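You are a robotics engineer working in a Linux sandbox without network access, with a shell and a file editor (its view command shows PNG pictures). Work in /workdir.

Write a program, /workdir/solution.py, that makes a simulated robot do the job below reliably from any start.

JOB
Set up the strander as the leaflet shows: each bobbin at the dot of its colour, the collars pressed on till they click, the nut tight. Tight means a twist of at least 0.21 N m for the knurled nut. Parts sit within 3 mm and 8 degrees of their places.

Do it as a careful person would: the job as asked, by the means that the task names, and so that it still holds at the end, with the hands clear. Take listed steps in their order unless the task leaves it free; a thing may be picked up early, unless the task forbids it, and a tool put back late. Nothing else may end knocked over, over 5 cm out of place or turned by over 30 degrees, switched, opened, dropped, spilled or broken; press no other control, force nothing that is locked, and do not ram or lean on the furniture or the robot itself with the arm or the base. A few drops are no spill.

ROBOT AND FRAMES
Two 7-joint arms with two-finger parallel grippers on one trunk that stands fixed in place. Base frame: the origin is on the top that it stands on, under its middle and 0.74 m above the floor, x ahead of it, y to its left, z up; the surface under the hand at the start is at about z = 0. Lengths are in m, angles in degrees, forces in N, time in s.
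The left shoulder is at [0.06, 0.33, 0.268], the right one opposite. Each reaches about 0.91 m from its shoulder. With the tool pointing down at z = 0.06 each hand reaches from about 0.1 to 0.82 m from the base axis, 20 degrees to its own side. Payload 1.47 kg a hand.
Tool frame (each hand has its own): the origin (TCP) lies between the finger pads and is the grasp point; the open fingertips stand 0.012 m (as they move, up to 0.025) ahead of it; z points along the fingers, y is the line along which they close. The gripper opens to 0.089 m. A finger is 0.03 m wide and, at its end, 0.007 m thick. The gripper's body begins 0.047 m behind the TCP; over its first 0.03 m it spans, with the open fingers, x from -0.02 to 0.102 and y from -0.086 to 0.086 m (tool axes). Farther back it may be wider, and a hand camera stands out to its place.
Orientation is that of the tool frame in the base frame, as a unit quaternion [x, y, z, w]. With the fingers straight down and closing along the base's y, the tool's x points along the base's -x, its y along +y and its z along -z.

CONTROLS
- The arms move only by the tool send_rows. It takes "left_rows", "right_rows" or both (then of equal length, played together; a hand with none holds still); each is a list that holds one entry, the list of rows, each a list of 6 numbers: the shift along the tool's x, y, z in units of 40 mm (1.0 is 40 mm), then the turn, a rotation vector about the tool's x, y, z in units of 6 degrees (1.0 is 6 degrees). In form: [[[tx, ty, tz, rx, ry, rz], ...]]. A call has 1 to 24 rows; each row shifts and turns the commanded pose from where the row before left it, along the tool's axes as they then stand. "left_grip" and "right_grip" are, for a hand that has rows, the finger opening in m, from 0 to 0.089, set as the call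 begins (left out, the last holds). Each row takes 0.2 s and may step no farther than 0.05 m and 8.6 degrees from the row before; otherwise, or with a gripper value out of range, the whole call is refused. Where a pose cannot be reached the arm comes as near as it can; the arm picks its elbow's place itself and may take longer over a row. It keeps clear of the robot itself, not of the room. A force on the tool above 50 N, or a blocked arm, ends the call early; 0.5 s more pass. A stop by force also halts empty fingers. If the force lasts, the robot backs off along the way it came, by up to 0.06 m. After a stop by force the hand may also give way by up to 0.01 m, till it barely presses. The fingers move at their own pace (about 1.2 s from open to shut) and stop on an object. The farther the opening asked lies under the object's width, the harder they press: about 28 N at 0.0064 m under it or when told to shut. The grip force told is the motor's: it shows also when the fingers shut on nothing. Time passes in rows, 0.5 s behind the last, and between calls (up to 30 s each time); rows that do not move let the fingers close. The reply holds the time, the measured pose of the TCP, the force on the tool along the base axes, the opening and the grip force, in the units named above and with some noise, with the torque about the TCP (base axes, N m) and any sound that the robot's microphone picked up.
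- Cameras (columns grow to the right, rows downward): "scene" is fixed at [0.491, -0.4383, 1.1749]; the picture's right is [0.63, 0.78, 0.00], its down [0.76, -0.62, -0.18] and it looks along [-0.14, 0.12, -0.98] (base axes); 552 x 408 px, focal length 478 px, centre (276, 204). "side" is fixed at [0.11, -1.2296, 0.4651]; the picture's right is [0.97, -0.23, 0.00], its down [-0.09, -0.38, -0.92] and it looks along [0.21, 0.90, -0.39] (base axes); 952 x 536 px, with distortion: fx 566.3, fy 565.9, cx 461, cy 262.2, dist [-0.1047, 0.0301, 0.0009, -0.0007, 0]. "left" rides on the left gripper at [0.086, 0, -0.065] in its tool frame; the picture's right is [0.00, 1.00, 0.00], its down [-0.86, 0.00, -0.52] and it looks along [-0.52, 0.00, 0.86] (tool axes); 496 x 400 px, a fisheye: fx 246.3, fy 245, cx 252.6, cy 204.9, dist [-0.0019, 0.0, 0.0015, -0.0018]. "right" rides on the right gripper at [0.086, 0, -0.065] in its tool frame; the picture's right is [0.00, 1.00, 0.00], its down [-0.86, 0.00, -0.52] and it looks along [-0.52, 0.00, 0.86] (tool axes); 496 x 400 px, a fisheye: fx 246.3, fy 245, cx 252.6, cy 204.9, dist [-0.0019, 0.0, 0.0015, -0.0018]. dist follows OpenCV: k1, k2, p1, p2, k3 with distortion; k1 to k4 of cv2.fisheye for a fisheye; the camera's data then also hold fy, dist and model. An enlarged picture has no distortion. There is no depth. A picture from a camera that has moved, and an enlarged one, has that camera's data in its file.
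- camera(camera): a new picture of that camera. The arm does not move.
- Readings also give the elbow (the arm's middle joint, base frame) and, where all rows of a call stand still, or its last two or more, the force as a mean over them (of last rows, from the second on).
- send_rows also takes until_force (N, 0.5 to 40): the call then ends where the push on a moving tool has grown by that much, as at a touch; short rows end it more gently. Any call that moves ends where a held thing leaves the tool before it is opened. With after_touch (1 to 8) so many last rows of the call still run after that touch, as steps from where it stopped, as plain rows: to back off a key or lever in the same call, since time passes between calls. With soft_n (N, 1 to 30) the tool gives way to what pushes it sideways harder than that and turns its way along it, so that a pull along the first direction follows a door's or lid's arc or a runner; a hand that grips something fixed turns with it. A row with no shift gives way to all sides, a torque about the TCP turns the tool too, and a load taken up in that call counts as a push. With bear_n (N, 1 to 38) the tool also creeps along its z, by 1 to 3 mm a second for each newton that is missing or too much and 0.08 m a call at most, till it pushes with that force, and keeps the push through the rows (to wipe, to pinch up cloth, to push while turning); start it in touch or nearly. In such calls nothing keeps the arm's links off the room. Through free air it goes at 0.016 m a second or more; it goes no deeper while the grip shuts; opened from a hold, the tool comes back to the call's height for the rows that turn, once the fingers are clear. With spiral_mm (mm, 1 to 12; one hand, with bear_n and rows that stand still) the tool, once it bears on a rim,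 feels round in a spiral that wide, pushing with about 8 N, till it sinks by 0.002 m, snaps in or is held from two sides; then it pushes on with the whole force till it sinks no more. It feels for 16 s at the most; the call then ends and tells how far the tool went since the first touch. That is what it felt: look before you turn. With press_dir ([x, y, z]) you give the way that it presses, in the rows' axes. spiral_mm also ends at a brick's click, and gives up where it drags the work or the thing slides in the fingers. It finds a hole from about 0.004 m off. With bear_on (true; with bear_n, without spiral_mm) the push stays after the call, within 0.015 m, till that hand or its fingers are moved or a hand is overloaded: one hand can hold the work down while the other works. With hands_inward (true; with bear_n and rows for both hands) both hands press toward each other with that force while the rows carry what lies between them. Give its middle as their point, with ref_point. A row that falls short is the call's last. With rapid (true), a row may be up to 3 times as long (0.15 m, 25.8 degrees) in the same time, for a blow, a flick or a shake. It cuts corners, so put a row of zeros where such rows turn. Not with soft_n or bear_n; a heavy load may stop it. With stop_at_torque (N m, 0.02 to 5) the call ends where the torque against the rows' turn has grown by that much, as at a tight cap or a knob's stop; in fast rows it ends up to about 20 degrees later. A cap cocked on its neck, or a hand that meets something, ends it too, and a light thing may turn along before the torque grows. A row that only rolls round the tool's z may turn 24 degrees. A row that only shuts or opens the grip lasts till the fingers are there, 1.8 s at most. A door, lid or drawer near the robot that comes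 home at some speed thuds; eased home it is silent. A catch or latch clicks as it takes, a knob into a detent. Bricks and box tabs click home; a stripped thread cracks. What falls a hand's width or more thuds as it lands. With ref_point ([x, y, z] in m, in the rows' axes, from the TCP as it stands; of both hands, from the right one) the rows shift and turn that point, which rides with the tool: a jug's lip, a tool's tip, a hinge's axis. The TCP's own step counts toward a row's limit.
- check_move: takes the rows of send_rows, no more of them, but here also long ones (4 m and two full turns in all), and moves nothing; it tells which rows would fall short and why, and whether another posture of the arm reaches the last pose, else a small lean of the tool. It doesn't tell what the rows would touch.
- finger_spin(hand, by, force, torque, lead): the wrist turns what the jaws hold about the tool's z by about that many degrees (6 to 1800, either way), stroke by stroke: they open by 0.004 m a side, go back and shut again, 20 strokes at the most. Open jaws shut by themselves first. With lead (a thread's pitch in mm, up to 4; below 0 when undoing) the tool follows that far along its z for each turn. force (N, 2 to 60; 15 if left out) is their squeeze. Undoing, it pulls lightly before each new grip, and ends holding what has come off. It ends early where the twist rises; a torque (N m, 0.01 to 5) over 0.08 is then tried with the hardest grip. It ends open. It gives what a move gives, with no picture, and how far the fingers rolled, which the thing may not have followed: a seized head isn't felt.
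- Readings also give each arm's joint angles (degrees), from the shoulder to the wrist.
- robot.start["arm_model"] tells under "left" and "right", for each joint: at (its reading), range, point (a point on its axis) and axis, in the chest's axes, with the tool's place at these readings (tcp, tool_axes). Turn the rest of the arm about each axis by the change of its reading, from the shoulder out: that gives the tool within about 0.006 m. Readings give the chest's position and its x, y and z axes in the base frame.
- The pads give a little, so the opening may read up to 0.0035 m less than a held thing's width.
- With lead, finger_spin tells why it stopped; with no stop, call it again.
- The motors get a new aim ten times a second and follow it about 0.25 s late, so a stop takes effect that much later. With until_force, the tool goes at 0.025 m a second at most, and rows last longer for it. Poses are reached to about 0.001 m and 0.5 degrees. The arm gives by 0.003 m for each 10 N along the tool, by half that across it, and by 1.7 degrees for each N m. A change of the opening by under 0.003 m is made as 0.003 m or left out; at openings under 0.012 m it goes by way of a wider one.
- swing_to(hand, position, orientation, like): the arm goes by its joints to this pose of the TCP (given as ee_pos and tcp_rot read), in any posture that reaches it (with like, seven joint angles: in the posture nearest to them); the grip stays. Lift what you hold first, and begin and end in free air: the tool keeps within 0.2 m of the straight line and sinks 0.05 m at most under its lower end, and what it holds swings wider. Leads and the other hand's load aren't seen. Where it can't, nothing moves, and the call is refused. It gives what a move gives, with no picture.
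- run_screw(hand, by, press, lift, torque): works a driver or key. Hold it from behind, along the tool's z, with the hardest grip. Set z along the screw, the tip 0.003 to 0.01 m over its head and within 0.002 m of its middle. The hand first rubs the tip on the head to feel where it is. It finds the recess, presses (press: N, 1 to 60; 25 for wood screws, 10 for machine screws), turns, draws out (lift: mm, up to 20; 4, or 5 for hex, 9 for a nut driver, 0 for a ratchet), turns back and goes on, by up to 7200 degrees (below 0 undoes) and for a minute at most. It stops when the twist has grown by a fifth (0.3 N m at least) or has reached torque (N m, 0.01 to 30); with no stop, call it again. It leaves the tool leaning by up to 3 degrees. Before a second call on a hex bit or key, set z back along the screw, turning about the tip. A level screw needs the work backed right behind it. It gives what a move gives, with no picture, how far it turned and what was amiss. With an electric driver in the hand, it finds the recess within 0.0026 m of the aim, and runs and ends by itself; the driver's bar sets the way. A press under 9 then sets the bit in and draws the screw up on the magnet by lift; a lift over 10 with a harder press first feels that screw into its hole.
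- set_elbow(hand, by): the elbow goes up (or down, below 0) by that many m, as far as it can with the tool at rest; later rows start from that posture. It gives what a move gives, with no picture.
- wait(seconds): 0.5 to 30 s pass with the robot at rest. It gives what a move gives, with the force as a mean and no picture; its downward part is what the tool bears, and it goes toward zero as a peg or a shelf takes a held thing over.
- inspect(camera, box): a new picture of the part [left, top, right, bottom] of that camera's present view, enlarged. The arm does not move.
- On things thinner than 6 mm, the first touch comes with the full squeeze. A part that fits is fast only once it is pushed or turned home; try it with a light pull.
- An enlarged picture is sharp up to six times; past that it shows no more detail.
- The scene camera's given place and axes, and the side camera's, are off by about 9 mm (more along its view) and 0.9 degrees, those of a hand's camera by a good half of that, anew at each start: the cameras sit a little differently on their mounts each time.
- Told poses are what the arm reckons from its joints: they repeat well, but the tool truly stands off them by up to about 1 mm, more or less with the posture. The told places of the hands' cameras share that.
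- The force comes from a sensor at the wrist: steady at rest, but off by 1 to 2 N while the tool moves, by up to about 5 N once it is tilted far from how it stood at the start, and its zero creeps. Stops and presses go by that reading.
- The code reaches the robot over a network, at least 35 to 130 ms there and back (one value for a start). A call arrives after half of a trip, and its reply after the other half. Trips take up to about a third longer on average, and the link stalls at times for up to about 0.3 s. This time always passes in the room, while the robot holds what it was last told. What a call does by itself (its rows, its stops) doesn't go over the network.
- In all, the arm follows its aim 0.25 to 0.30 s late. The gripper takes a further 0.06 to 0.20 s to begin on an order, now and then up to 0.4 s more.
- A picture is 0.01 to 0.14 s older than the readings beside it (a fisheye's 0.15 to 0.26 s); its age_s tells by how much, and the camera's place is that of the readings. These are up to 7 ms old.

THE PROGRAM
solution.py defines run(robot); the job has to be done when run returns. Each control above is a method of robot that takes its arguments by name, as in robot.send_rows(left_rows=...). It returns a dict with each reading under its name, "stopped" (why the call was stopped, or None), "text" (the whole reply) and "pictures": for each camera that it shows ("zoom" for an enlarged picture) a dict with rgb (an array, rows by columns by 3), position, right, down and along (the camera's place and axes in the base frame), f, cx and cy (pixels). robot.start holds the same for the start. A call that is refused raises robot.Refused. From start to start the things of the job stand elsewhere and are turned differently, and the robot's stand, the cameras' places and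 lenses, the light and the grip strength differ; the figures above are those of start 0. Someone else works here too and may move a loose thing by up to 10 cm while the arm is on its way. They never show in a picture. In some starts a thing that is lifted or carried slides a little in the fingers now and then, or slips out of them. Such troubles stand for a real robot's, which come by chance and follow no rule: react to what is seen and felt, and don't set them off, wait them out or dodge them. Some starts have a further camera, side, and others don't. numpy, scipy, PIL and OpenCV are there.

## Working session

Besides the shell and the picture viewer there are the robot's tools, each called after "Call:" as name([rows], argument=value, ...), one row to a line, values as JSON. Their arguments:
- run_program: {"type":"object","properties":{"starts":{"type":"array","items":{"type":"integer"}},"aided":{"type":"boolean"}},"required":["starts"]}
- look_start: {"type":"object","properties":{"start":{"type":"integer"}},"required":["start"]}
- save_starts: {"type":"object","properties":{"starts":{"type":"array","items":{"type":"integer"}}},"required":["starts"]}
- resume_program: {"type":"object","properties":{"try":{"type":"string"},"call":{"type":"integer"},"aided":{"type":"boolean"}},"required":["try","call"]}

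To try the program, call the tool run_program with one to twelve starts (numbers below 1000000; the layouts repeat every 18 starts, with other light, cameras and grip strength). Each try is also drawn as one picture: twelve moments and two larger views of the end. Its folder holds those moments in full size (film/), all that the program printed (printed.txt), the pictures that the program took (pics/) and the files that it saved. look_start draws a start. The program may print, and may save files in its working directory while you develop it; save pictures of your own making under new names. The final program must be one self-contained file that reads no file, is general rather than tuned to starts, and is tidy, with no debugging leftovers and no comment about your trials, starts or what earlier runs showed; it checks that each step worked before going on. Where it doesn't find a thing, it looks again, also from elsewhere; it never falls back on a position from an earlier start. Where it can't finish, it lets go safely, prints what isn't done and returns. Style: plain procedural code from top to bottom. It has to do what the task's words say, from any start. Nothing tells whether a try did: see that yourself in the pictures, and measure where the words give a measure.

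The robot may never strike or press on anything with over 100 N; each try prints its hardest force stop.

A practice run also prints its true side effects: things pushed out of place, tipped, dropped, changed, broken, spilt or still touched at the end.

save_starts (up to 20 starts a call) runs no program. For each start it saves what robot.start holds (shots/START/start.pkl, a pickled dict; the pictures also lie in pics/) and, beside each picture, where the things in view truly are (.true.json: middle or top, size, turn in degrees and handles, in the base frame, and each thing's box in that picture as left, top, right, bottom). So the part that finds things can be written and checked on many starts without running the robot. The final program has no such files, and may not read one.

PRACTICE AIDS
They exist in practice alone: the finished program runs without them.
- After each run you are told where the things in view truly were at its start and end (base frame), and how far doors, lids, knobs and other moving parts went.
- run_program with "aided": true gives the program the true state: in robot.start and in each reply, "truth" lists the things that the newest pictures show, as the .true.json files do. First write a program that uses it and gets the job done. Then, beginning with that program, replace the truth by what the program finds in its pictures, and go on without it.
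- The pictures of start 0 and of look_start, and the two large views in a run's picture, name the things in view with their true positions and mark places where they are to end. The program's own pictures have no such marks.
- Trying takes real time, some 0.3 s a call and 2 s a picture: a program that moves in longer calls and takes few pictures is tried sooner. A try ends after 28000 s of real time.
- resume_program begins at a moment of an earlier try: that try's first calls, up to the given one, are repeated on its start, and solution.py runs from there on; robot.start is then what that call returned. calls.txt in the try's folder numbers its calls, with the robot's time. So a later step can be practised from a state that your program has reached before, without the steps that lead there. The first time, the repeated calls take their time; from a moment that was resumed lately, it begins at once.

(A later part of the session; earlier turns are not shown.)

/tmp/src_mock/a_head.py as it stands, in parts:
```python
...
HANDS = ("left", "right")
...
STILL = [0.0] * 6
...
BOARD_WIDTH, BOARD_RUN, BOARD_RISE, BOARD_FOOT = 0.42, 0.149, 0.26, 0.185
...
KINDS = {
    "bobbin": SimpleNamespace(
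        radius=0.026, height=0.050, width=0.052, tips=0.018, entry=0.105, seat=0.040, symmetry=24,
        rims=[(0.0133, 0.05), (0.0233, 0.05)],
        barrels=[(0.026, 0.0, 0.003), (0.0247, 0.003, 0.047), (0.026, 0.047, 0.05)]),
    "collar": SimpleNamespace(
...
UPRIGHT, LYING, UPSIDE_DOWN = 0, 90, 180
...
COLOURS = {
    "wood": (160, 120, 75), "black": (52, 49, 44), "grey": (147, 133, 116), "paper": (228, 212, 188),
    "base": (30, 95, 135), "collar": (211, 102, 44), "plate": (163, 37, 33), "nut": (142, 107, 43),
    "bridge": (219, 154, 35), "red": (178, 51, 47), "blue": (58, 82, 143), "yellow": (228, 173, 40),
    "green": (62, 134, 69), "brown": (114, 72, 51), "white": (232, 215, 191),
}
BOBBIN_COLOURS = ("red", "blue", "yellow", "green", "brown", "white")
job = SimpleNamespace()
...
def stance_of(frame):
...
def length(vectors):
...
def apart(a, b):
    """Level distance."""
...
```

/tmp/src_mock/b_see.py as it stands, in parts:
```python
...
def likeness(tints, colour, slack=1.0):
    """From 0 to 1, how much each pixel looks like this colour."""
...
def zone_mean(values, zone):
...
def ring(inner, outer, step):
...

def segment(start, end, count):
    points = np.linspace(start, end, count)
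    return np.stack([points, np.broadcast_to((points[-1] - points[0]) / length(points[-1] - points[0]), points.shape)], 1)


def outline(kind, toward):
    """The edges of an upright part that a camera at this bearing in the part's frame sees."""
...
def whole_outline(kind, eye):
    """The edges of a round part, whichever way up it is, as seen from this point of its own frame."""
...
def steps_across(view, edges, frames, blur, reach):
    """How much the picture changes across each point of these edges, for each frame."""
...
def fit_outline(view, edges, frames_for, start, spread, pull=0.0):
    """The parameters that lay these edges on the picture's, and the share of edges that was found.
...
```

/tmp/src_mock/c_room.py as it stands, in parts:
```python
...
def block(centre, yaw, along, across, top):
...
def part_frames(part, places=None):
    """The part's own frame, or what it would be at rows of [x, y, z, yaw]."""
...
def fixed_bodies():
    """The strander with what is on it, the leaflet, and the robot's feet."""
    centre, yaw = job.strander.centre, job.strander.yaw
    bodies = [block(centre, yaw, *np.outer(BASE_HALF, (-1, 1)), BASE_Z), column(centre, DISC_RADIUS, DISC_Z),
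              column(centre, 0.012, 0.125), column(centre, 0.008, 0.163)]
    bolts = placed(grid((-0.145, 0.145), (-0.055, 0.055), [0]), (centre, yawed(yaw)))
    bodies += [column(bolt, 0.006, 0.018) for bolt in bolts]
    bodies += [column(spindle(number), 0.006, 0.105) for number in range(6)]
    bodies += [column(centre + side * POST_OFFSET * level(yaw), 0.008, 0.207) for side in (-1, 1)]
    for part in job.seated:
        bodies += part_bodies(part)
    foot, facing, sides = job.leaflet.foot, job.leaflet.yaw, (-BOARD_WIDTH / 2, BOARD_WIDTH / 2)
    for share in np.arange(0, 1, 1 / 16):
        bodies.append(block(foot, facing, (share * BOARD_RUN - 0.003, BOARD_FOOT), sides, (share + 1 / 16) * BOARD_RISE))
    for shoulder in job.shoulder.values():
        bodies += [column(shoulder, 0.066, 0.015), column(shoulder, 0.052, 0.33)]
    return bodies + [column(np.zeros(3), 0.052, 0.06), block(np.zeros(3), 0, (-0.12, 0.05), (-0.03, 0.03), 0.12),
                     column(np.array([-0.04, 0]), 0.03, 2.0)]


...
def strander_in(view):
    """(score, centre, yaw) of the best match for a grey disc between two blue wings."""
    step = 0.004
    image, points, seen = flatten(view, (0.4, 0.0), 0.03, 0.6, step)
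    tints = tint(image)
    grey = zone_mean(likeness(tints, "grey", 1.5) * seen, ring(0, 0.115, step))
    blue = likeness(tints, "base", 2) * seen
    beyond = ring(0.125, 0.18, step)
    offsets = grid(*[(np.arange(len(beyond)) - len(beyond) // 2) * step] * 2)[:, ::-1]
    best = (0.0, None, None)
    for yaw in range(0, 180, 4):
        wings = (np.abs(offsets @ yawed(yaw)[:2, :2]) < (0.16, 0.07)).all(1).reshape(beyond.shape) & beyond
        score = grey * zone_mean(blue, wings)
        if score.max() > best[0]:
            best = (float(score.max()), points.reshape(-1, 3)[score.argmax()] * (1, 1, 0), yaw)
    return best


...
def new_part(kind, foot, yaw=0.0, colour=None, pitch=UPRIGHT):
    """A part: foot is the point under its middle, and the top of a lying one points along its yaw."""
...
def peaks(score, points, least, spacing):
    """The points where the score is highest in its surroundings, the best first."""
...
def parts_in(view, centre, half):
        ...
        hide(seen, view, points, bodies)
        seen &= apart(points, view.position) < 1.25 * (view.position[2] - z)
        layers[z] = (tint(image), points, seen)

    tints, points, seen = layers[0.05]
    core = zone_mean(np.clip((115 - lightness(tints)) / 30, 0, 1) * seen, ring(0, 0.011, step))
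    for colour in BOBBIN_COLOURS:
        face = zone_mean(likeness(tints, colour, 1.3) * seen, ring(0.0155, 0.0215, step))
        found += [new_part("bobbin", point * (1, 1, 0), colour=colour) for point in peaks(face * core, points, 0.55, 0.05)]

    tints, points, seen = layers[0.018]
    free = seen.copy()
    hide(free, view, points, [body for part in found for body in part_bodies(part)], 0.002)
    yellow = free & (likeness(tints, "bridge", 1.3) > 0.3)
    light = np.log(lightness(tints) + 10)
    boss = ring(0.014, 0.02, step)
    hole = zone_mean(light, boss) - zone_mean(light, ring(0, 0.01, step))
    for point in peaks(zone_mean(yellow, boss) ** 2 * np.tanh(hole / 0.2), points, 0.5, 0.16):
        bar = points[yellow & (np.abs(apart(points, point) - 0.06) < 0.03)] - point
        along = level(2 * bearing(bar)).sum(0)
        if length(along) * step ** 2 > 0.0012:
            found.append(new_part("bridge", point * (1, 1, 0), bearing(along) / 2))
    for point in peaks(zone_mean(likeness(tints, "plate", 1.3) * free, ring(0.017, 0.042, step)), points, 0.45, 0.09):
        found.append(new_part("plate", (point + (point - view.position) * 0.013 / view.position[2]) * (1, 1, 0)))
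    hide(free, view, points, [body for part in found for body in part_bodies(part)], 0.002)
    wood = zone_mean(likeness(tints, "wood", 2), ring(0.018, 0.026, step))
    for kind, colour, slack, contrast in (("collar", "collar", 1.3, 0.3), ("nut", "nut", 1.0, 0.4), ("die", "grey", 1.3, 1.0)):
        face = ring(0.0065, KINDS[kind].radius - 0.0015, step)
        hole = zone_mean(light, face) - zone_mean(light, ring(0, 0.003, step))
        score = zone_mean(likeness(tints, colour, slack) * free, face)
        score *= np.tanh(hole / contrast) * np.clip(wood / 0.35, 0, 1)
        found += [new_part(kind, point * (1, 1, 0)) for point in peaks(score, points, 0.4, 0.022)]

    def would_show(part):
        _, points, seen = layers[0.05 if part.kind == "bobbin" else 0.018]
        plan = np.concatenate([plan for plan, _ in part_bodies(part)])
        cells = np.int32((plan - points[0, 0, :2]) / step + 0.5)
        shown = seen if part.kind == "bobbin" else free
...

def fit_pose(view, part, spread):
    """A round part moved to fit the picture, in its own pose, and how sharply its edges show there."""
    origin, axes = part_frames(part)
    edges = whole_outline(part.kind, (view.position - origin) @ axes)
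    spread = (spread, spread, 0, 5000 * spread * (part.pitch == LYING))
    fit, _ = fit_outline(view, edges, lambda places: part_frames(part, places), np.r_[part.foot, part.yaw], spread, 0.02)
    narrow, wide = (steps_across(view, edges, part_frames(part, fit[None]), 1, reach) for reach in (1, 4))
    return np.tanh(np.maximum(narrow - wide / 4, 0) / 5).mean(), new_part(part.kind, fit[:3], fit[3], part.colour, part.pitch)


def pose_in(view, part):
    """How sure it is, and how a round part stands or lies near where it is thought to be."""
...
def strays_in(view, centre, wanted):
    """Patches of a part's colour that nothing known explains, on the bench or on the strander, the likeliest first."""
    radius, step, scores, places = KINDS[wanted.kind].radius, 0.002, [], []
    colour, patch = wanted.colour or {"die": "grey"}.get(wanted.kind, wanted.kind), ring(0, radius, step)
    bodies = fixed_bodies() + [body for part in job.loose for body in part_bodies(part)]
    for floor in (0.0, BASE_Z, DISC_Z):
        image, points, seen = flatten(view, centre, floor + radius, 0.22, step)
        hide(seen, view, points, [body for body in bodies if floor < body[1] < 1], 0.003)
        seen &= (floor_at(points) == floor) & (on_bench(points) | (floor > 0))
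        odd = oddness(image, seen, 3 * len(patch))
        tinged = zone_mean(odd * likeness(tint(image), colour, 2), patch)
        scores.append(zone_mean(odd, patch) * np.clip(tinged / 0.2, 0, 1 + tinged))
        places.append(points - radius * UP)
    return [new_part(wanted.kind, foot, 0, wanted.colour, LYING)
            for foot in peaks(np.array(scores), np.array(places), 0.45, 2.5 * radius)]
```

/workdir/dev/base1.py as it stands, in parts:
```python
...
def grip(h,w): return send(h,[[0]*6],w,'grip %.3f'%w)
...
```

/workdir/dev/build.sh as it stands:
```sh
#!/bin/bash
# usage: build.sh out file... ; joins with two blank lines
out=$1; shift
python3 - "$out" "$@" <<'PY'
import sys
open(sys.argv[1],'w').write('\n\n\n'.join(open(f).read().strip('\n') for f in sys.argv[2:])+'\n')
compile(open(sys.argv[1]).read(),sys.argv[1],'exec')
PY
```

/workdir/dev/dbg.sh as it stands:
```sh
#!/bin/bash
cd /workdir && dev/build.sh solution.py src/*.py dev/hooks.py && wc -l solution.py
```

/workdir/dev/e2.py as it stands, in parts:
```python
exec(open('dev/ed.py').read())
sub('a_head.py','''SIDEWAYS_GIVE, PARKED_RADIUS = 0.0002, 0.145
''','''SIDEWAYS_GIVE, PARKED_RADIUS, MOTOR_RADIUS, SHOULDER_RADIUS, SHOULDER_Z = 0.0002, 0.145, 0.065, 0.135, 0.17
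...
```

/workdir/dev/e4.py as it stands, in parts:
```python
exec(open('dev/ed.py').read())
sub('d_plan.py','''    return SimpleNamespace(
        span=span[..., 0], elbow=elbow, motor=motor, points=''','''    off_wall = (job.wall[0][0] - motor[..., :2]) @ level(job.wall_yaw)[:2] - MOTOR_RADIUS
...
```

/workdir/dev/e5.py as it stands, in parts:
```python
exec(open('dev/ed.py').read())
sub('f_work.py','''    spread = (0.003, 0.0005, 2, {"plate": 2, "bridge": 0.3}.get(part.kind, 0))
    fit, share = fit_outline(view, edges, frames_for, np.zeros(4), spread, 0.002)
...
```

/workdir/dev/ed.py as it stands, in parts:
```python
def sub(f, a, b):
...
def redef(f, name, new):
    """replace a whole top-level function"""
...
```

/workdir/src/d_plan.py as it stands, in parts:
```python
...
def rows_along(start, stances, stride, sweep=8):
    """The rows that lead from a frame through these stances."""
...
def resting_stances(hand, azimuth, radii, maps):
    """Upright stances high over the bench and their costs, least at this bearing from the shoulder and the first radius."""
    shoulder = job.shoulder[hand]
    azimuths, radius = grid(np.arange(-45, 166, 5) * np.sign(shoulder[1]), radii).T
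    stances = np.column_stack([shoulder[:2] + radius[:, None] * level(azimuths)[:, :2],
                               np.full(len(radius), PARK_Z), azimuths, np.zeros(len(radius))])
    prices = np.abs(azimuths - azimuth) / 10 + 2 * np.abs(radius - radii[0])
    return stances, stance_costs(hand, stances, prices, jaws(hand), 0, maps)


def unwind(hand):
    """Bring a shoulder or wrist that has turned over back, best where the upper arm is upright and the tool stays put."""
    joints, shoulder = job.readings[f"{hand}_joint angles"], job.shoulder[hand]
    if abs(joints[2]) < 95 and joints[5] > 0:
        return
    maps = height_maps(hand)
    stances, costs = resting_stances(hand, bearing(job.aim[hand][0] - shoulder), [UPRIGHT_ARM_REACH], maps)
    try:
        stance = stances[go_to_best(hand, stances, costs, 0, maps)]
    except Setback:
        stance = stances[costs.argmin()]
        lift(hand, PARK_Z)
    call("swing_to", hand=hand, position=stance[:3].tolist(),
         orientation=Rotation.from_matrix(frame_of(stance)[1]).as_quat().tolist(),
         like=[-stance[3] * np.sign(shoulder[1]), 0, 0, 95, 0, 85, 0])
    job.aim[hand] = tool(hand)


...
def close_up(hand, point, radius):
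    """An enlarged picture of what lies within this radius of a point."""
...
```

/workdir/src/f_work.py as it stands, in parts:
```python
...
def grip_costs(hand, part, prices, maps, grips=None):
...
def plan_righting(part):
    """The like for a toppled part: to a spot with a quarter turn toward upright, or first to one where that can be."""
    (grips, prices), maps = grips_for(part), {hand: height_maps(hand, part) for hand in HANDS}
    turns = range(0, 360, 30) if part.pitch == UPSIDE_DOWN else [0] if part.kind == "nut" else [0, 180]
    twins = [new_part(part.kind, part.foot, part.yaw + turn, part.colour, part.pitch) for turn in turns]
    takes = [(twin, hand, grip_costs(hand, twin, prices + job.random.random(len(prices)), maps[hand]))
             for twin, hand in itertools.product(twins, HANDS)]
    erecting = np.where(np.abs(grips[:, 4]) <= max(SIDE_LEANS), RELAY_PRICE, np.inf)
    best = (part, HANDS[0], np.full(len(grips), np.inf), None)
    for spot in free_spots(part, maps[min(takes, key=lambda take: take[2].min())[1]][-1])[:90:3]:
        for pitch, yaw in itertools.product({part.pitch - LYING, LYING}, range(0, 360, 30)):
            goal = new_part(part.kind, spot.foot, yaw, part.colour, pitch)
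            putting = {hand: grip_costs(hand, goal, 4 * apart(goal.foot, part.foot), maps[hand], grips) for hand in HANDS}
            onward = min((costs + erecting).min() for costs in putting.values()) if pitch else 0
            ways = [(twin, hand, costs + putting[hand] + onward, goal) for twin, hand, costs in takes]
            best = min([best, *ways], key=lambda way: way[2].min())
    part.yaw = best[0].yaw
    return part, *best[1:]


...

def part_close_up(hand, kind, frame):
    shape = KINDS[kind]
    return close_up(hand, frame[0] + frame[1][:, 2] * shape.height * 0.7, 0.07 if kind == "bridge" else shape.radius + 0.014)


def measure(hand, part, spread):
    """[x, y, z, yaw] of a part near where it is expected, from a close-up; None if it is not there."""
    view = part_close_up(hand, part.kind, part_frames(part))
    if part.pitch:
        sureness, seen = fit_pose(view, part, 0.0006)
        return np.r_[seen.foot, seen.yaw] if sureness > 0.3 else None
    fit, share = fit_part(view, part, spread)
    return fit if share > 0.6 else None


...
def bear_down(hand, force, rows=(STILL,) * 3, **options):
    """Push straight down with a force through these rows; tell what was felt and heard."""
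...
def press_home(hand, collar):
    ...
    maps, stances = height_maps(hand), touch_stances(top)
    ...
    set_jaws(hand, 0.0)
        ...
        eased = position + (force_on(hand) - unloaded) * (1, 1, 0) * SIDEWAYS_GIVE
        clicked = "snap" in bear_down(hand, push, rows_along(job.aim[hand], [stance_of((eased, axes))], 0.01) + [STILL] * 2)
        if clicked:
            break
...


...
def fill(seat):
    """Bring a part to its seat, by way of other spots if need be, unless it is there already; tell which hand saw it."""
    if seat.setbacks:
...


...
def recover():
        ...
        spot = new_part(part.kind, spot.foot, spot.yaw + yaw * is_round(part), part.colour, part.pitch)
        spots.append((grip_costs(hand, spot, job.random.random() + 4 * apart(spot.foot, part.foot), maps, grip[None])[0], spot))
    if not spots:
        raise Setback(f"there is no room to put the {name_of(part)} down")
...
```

```bash
cd /workdir; cp -r src dev/src_v6; cat > /tmp/e1.py <<'EOF'
exec(open('/workdir/dev/ed.py').read())
redef('b_see.py', 'segment', '''
def segment(start, end, count):
    """Points of a straight line, each with its tangent."""
    span = np.subtract(end, start)
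    return np.stack([np.linspace(start, end, count), np.tile(span / length(span), (count, 1))], 1)
''')
sub('c_room.py', '''        bodies.append(block(foot, facing, (share * BOARD_RUN - 0.003, BOARD_FOOT), sides, (share + 1 / 16) * BOARD_RISE))
''', '''        depth = (share * BOARD_RUN - 0.003, BOARD_FOOT)
        bodies.append(block(foot, facing, depth, sides, (share + 1 / 16) * BOARD_RISE))
''')
sub('c_room.py', '''        found += [new_part("bobbin", point * (1, 1, 0), colour=colour) for point in peaks(face * core, points, 0.55, 0.05)]
''', '''        for point in peaks(face * core, points, 0.55, 0.05):
            found.append(new_part("bobbin", point * (1, 1, 0), colour=colour))
''')
sub('c_room.py', '''    for kind, colour, slack, contrast in (("collar", "collar", 1.3, 0.3), ("nut", "nut", 1.0, 0.4), ("die", "grey", 1.3, 1.0)):
''', '''    for kind, slack, contrast in (("collar", 1.3, 0.3), ("nut", 1.0, 0.4), ("die", 1.3, 1.0)):
''')
sub('c_room.py', 'score = zone_mean(likeness(tints, colour, slack) * free, face)', 'score = zone_mean(likeness(tints, kind, slack) * free, face)')
sub('c_room.py', 'wanted.colour or {"die": "grey"}.get(wanted.kind, wanted.kind), ring', 'wanted.colour or wanted.kind, ring')
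sub('c_room.py', '''    grey = zone_mean(likeness(tints, "grey", 1.5) * seen, ring(0, 0.115, step))''', '''    grey = zone_mean(likeness(tints, "disc", 1.5) * seen, ring(0, 0.115, step))''')
sub('a_head.py', '''    "wood": (160, 120, 75), "black": (52, 49, 44), "grey": (147, 133, 116), "paper": (228, 212, 188),
    "base": (30, 95, 135), "collar": (211, 102, 44), "plate": (163, 37, 33), "nut": (142, 107, 43),
    "bridge": (219, 154, 35), "red": (178, 51, 47), "blue": (58, 82, 143), "yellow": (228, 173, 40),
    "green": (62, 134, 69), "brown": (114, 72, 51), "white": (232, 215, 191),
''', '''    "wood": (160, 120, 75), "paper": (228, 212, 188), "base": (30, 95, 135), "disc": (147, 133, 116),
    "collar": (211, 102, 44), "plate": (163, 37, 33), "nut": (142, 107, 43), "bridge": (219, 154, 35),
    "die": (147, 133, 116), "red": (178, 51, 47), "blue": (58, 82, 143), "yellow": (228, 173, 40),
    "green": (62, 134, 69), "brown": (114, 72, 51), "white": (232, 215, 191),
''')
redef('c_room.py', 'fit_pose', '''
def fit_pose(view, part, spread):
    """How sharply a round part's edges show, and the part, moved to fit the picture the same way up."""
    origin, axes = part_frames(part)
    edges, start = whole_outline(part.kind, (view.position - origin) @ axes), np.r_[part.foot, part.yaw]
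    spread = (spread, spread, 0, 5000 * spread * (part.pitch == LYING))
    fit, _ = fit_outline(view, edges, lambda places: part_frames(part, places), start, spread, 0.02)
    narrow, wide = (steps_across(view, edges, part_frames(part, fit[None]), 1, reach) for reach in (1, 4))
    sureness = np.tanh(np.maximum(narrow - wide / 4, 0) / 5).mean()
    return sureness, new_part(part.kind, fit[:3], fit[3], part.colour, part.pitch)
''')
sub('d_plan.py', '"""Upright stances high over the bench and their costs, least at this bearing from the shoulder and the first radius."""',
    '"""Upright stances high over the bench, and their costs: least at this bearing and the first of the radii."""')
sub('d_plan.py', '"""Bring a shoulder or wrist that has turned over back, best where the upper arm is upright and the tool stays put."""',
    '"""Bring back a shoulder or wrist that has turned over, best where the upper arm stands upright."""')
sub('f_work.py', '''            goal = new_part(part.kind, spot.foot, yaw, part.colour, pitch)
            putting = {hand: grip_costs(hand, goal, 4 * apart(goal.foot, part.foot), maps[hand], grips) for hand in HANDS}
''', '''            goal, detour = new_part(part.kind, spot.foot, yaw, part.colour, pitch), 4 * apart(spot.foot, part.foot)
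            putting = {hand: grip_costs(hand, goal, detour, maps[hand], grips) for hand in HANDS}
''')
redef('f_work.py', 'part_close_up', '''
def part_close_up(hand, kind, frame):
    (origin, axes), shape = frame, KINDS[kind]
    radius = 0.07 if kind == "bridge" else shape.radius + 0.014
    return close_up(hand, origin + axes[:, 2] * shape.height * 0.7, radius)
''')
sub('f_work.py', '''        clicked = "snap" in bear_down(hand, push, rows_along(job.aim[hand], [stance_of((eased, axes))], 0.01) + [STILL] * 2)
''', '''        easing = rows_along(job.aim[hand], [stance_of((eased, axes))], 0.01)
        clicked = "snap" in bear_down(hand, push, easing + [STILL] * 2)
''')
sub('f_work.py', '"""Bring a part to its seat, by way of other spots if need be, unless it is there already; tell which hand saw it."""',
    '"""Bring a part to its seat unless it is there, by way of other spots if need be; tell which hand saw it."""')
sub('f_work.py', '''        spots.append((grip_costs(hand, spot, job.random.random() + 4 * apart(spot.foot, part.foot), maps, grip[None])[0], spot))
''', '''        price = job.random.random() + 4 * apart(spot.foot, part.foot)
        spots.append((grip_costs(hand, spot, price, maps, grip[None])[0], spot))
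''')
EOF
python3 /tmp/e1.py; awk 'length>120 {print FILENAME": "FNR": "$0}' src/*.py; grep -n '"black"\|"grey"' src/*.py dev/hooks.py dev/mock.py dev/t17.py
python3 - <<'EOF'
import re,ast,collections,glob
s='\n'.join(open(f).read() for f in sorted(glob.glob('/workdir/src/*.py')))
t=ast.parse(s)
names=collections.Counter(n.id for n in ast.walk(t) if isinstance(n,ast.Name) and isinstance(n.ctx,ast.Load))
for n in t.body:
    if isinstance(n,ast.FunctionDef):
        if not names[n.name]: print('unused def',n.name)
        loads={x.id for x in ast.walk(n) if isinstance(x,ast.Name) and isinstance(x.ctx,ast.Load)}
        for x in ast.walk(n):
            if isinstance(x,ast.Name) and isinstance(x.ctx,ast.Store) and x.id not in loads and x.id!='_': print('unused local',n.name,x.id)
            if isinstance(x,ast.arg) and x.arg not in loads: print('unused arg',n.name,x.arg)
    if isinstance(n,ast.Assign):
        for x in ast.walk(n):
            if isinstance(x,ast.Name) and isinstance(x.ctx,ast.Store) and not names[x.id]: print('unused const',x.id)
EOF
OMP_NUM_THREADS=1 timeout 500 python3 dev/mock.py 0 115 123 2>&1 | tail -8; OMP_NUM_THREADS=1 timeout 400 python3 dev/t17.py 0 2>&1 | tail -5
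```

```text
unused def run
Traceback (most recent call last):
  File "/workdir/dev/mock.py", line 87, in <module>
    n,*w=a.split(':');go(int(n),float(w[0]) if w else None)
                      ~~^^^^^^^^^^^^^^^^^^^^^^^^^^^^^^^^^^^
  File "/workdir/dev/mock.py", line 78, in go
    r=Mock(pickle.load(open(f'/workdir/shots/{n}/start.pkl','rb')))
                       ~~~~^^^^^^^^^^^^^^^^^^^^^^^^^^^^^^^^^^^^^^
FileNotFoundError: [Errno 2] No such file or directory: '/workdir/shots/115/start.pkl'
('nut', np.True_) 88 [0.4  0.52 0.76 0.88]
('plate', np.True_) 111 [0.49 0.69 0.75 0.82]
('red', np.True_) 108 [0.6  0.79 0.89 0.95]
('white', np.True_) 101 [0.57 0.67 0.87 0.96]
('yellow', np.True_) 76 [0.6  0.83 0.9  0.96]
```

```bash
cd /workdir; OMP_NUM_THREADS=1 timeout 500 python3 dev/mock.py 0 7 15 2>&1 | tail -8; dev/dbg.sh
```

```text
0 0 wall None start gap 0.592 least 0.434 ('left', 'start', array([ 32.,  52.,  50.,  56., -22.,  73., -51.])) 16s
7 7 wall None start gap 0.643 least 0.457 ('left', 'collar', array([ 49.,  52.,  15.,  75., -15.,  55.,   7.])) 14s
15 15 wall None start gap 0.168 least 0.029 ('right', 'start', array([-20.,  14.,  36.,  80.,  -8.,  89., 121.])) 14s
1813 solution.py
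```

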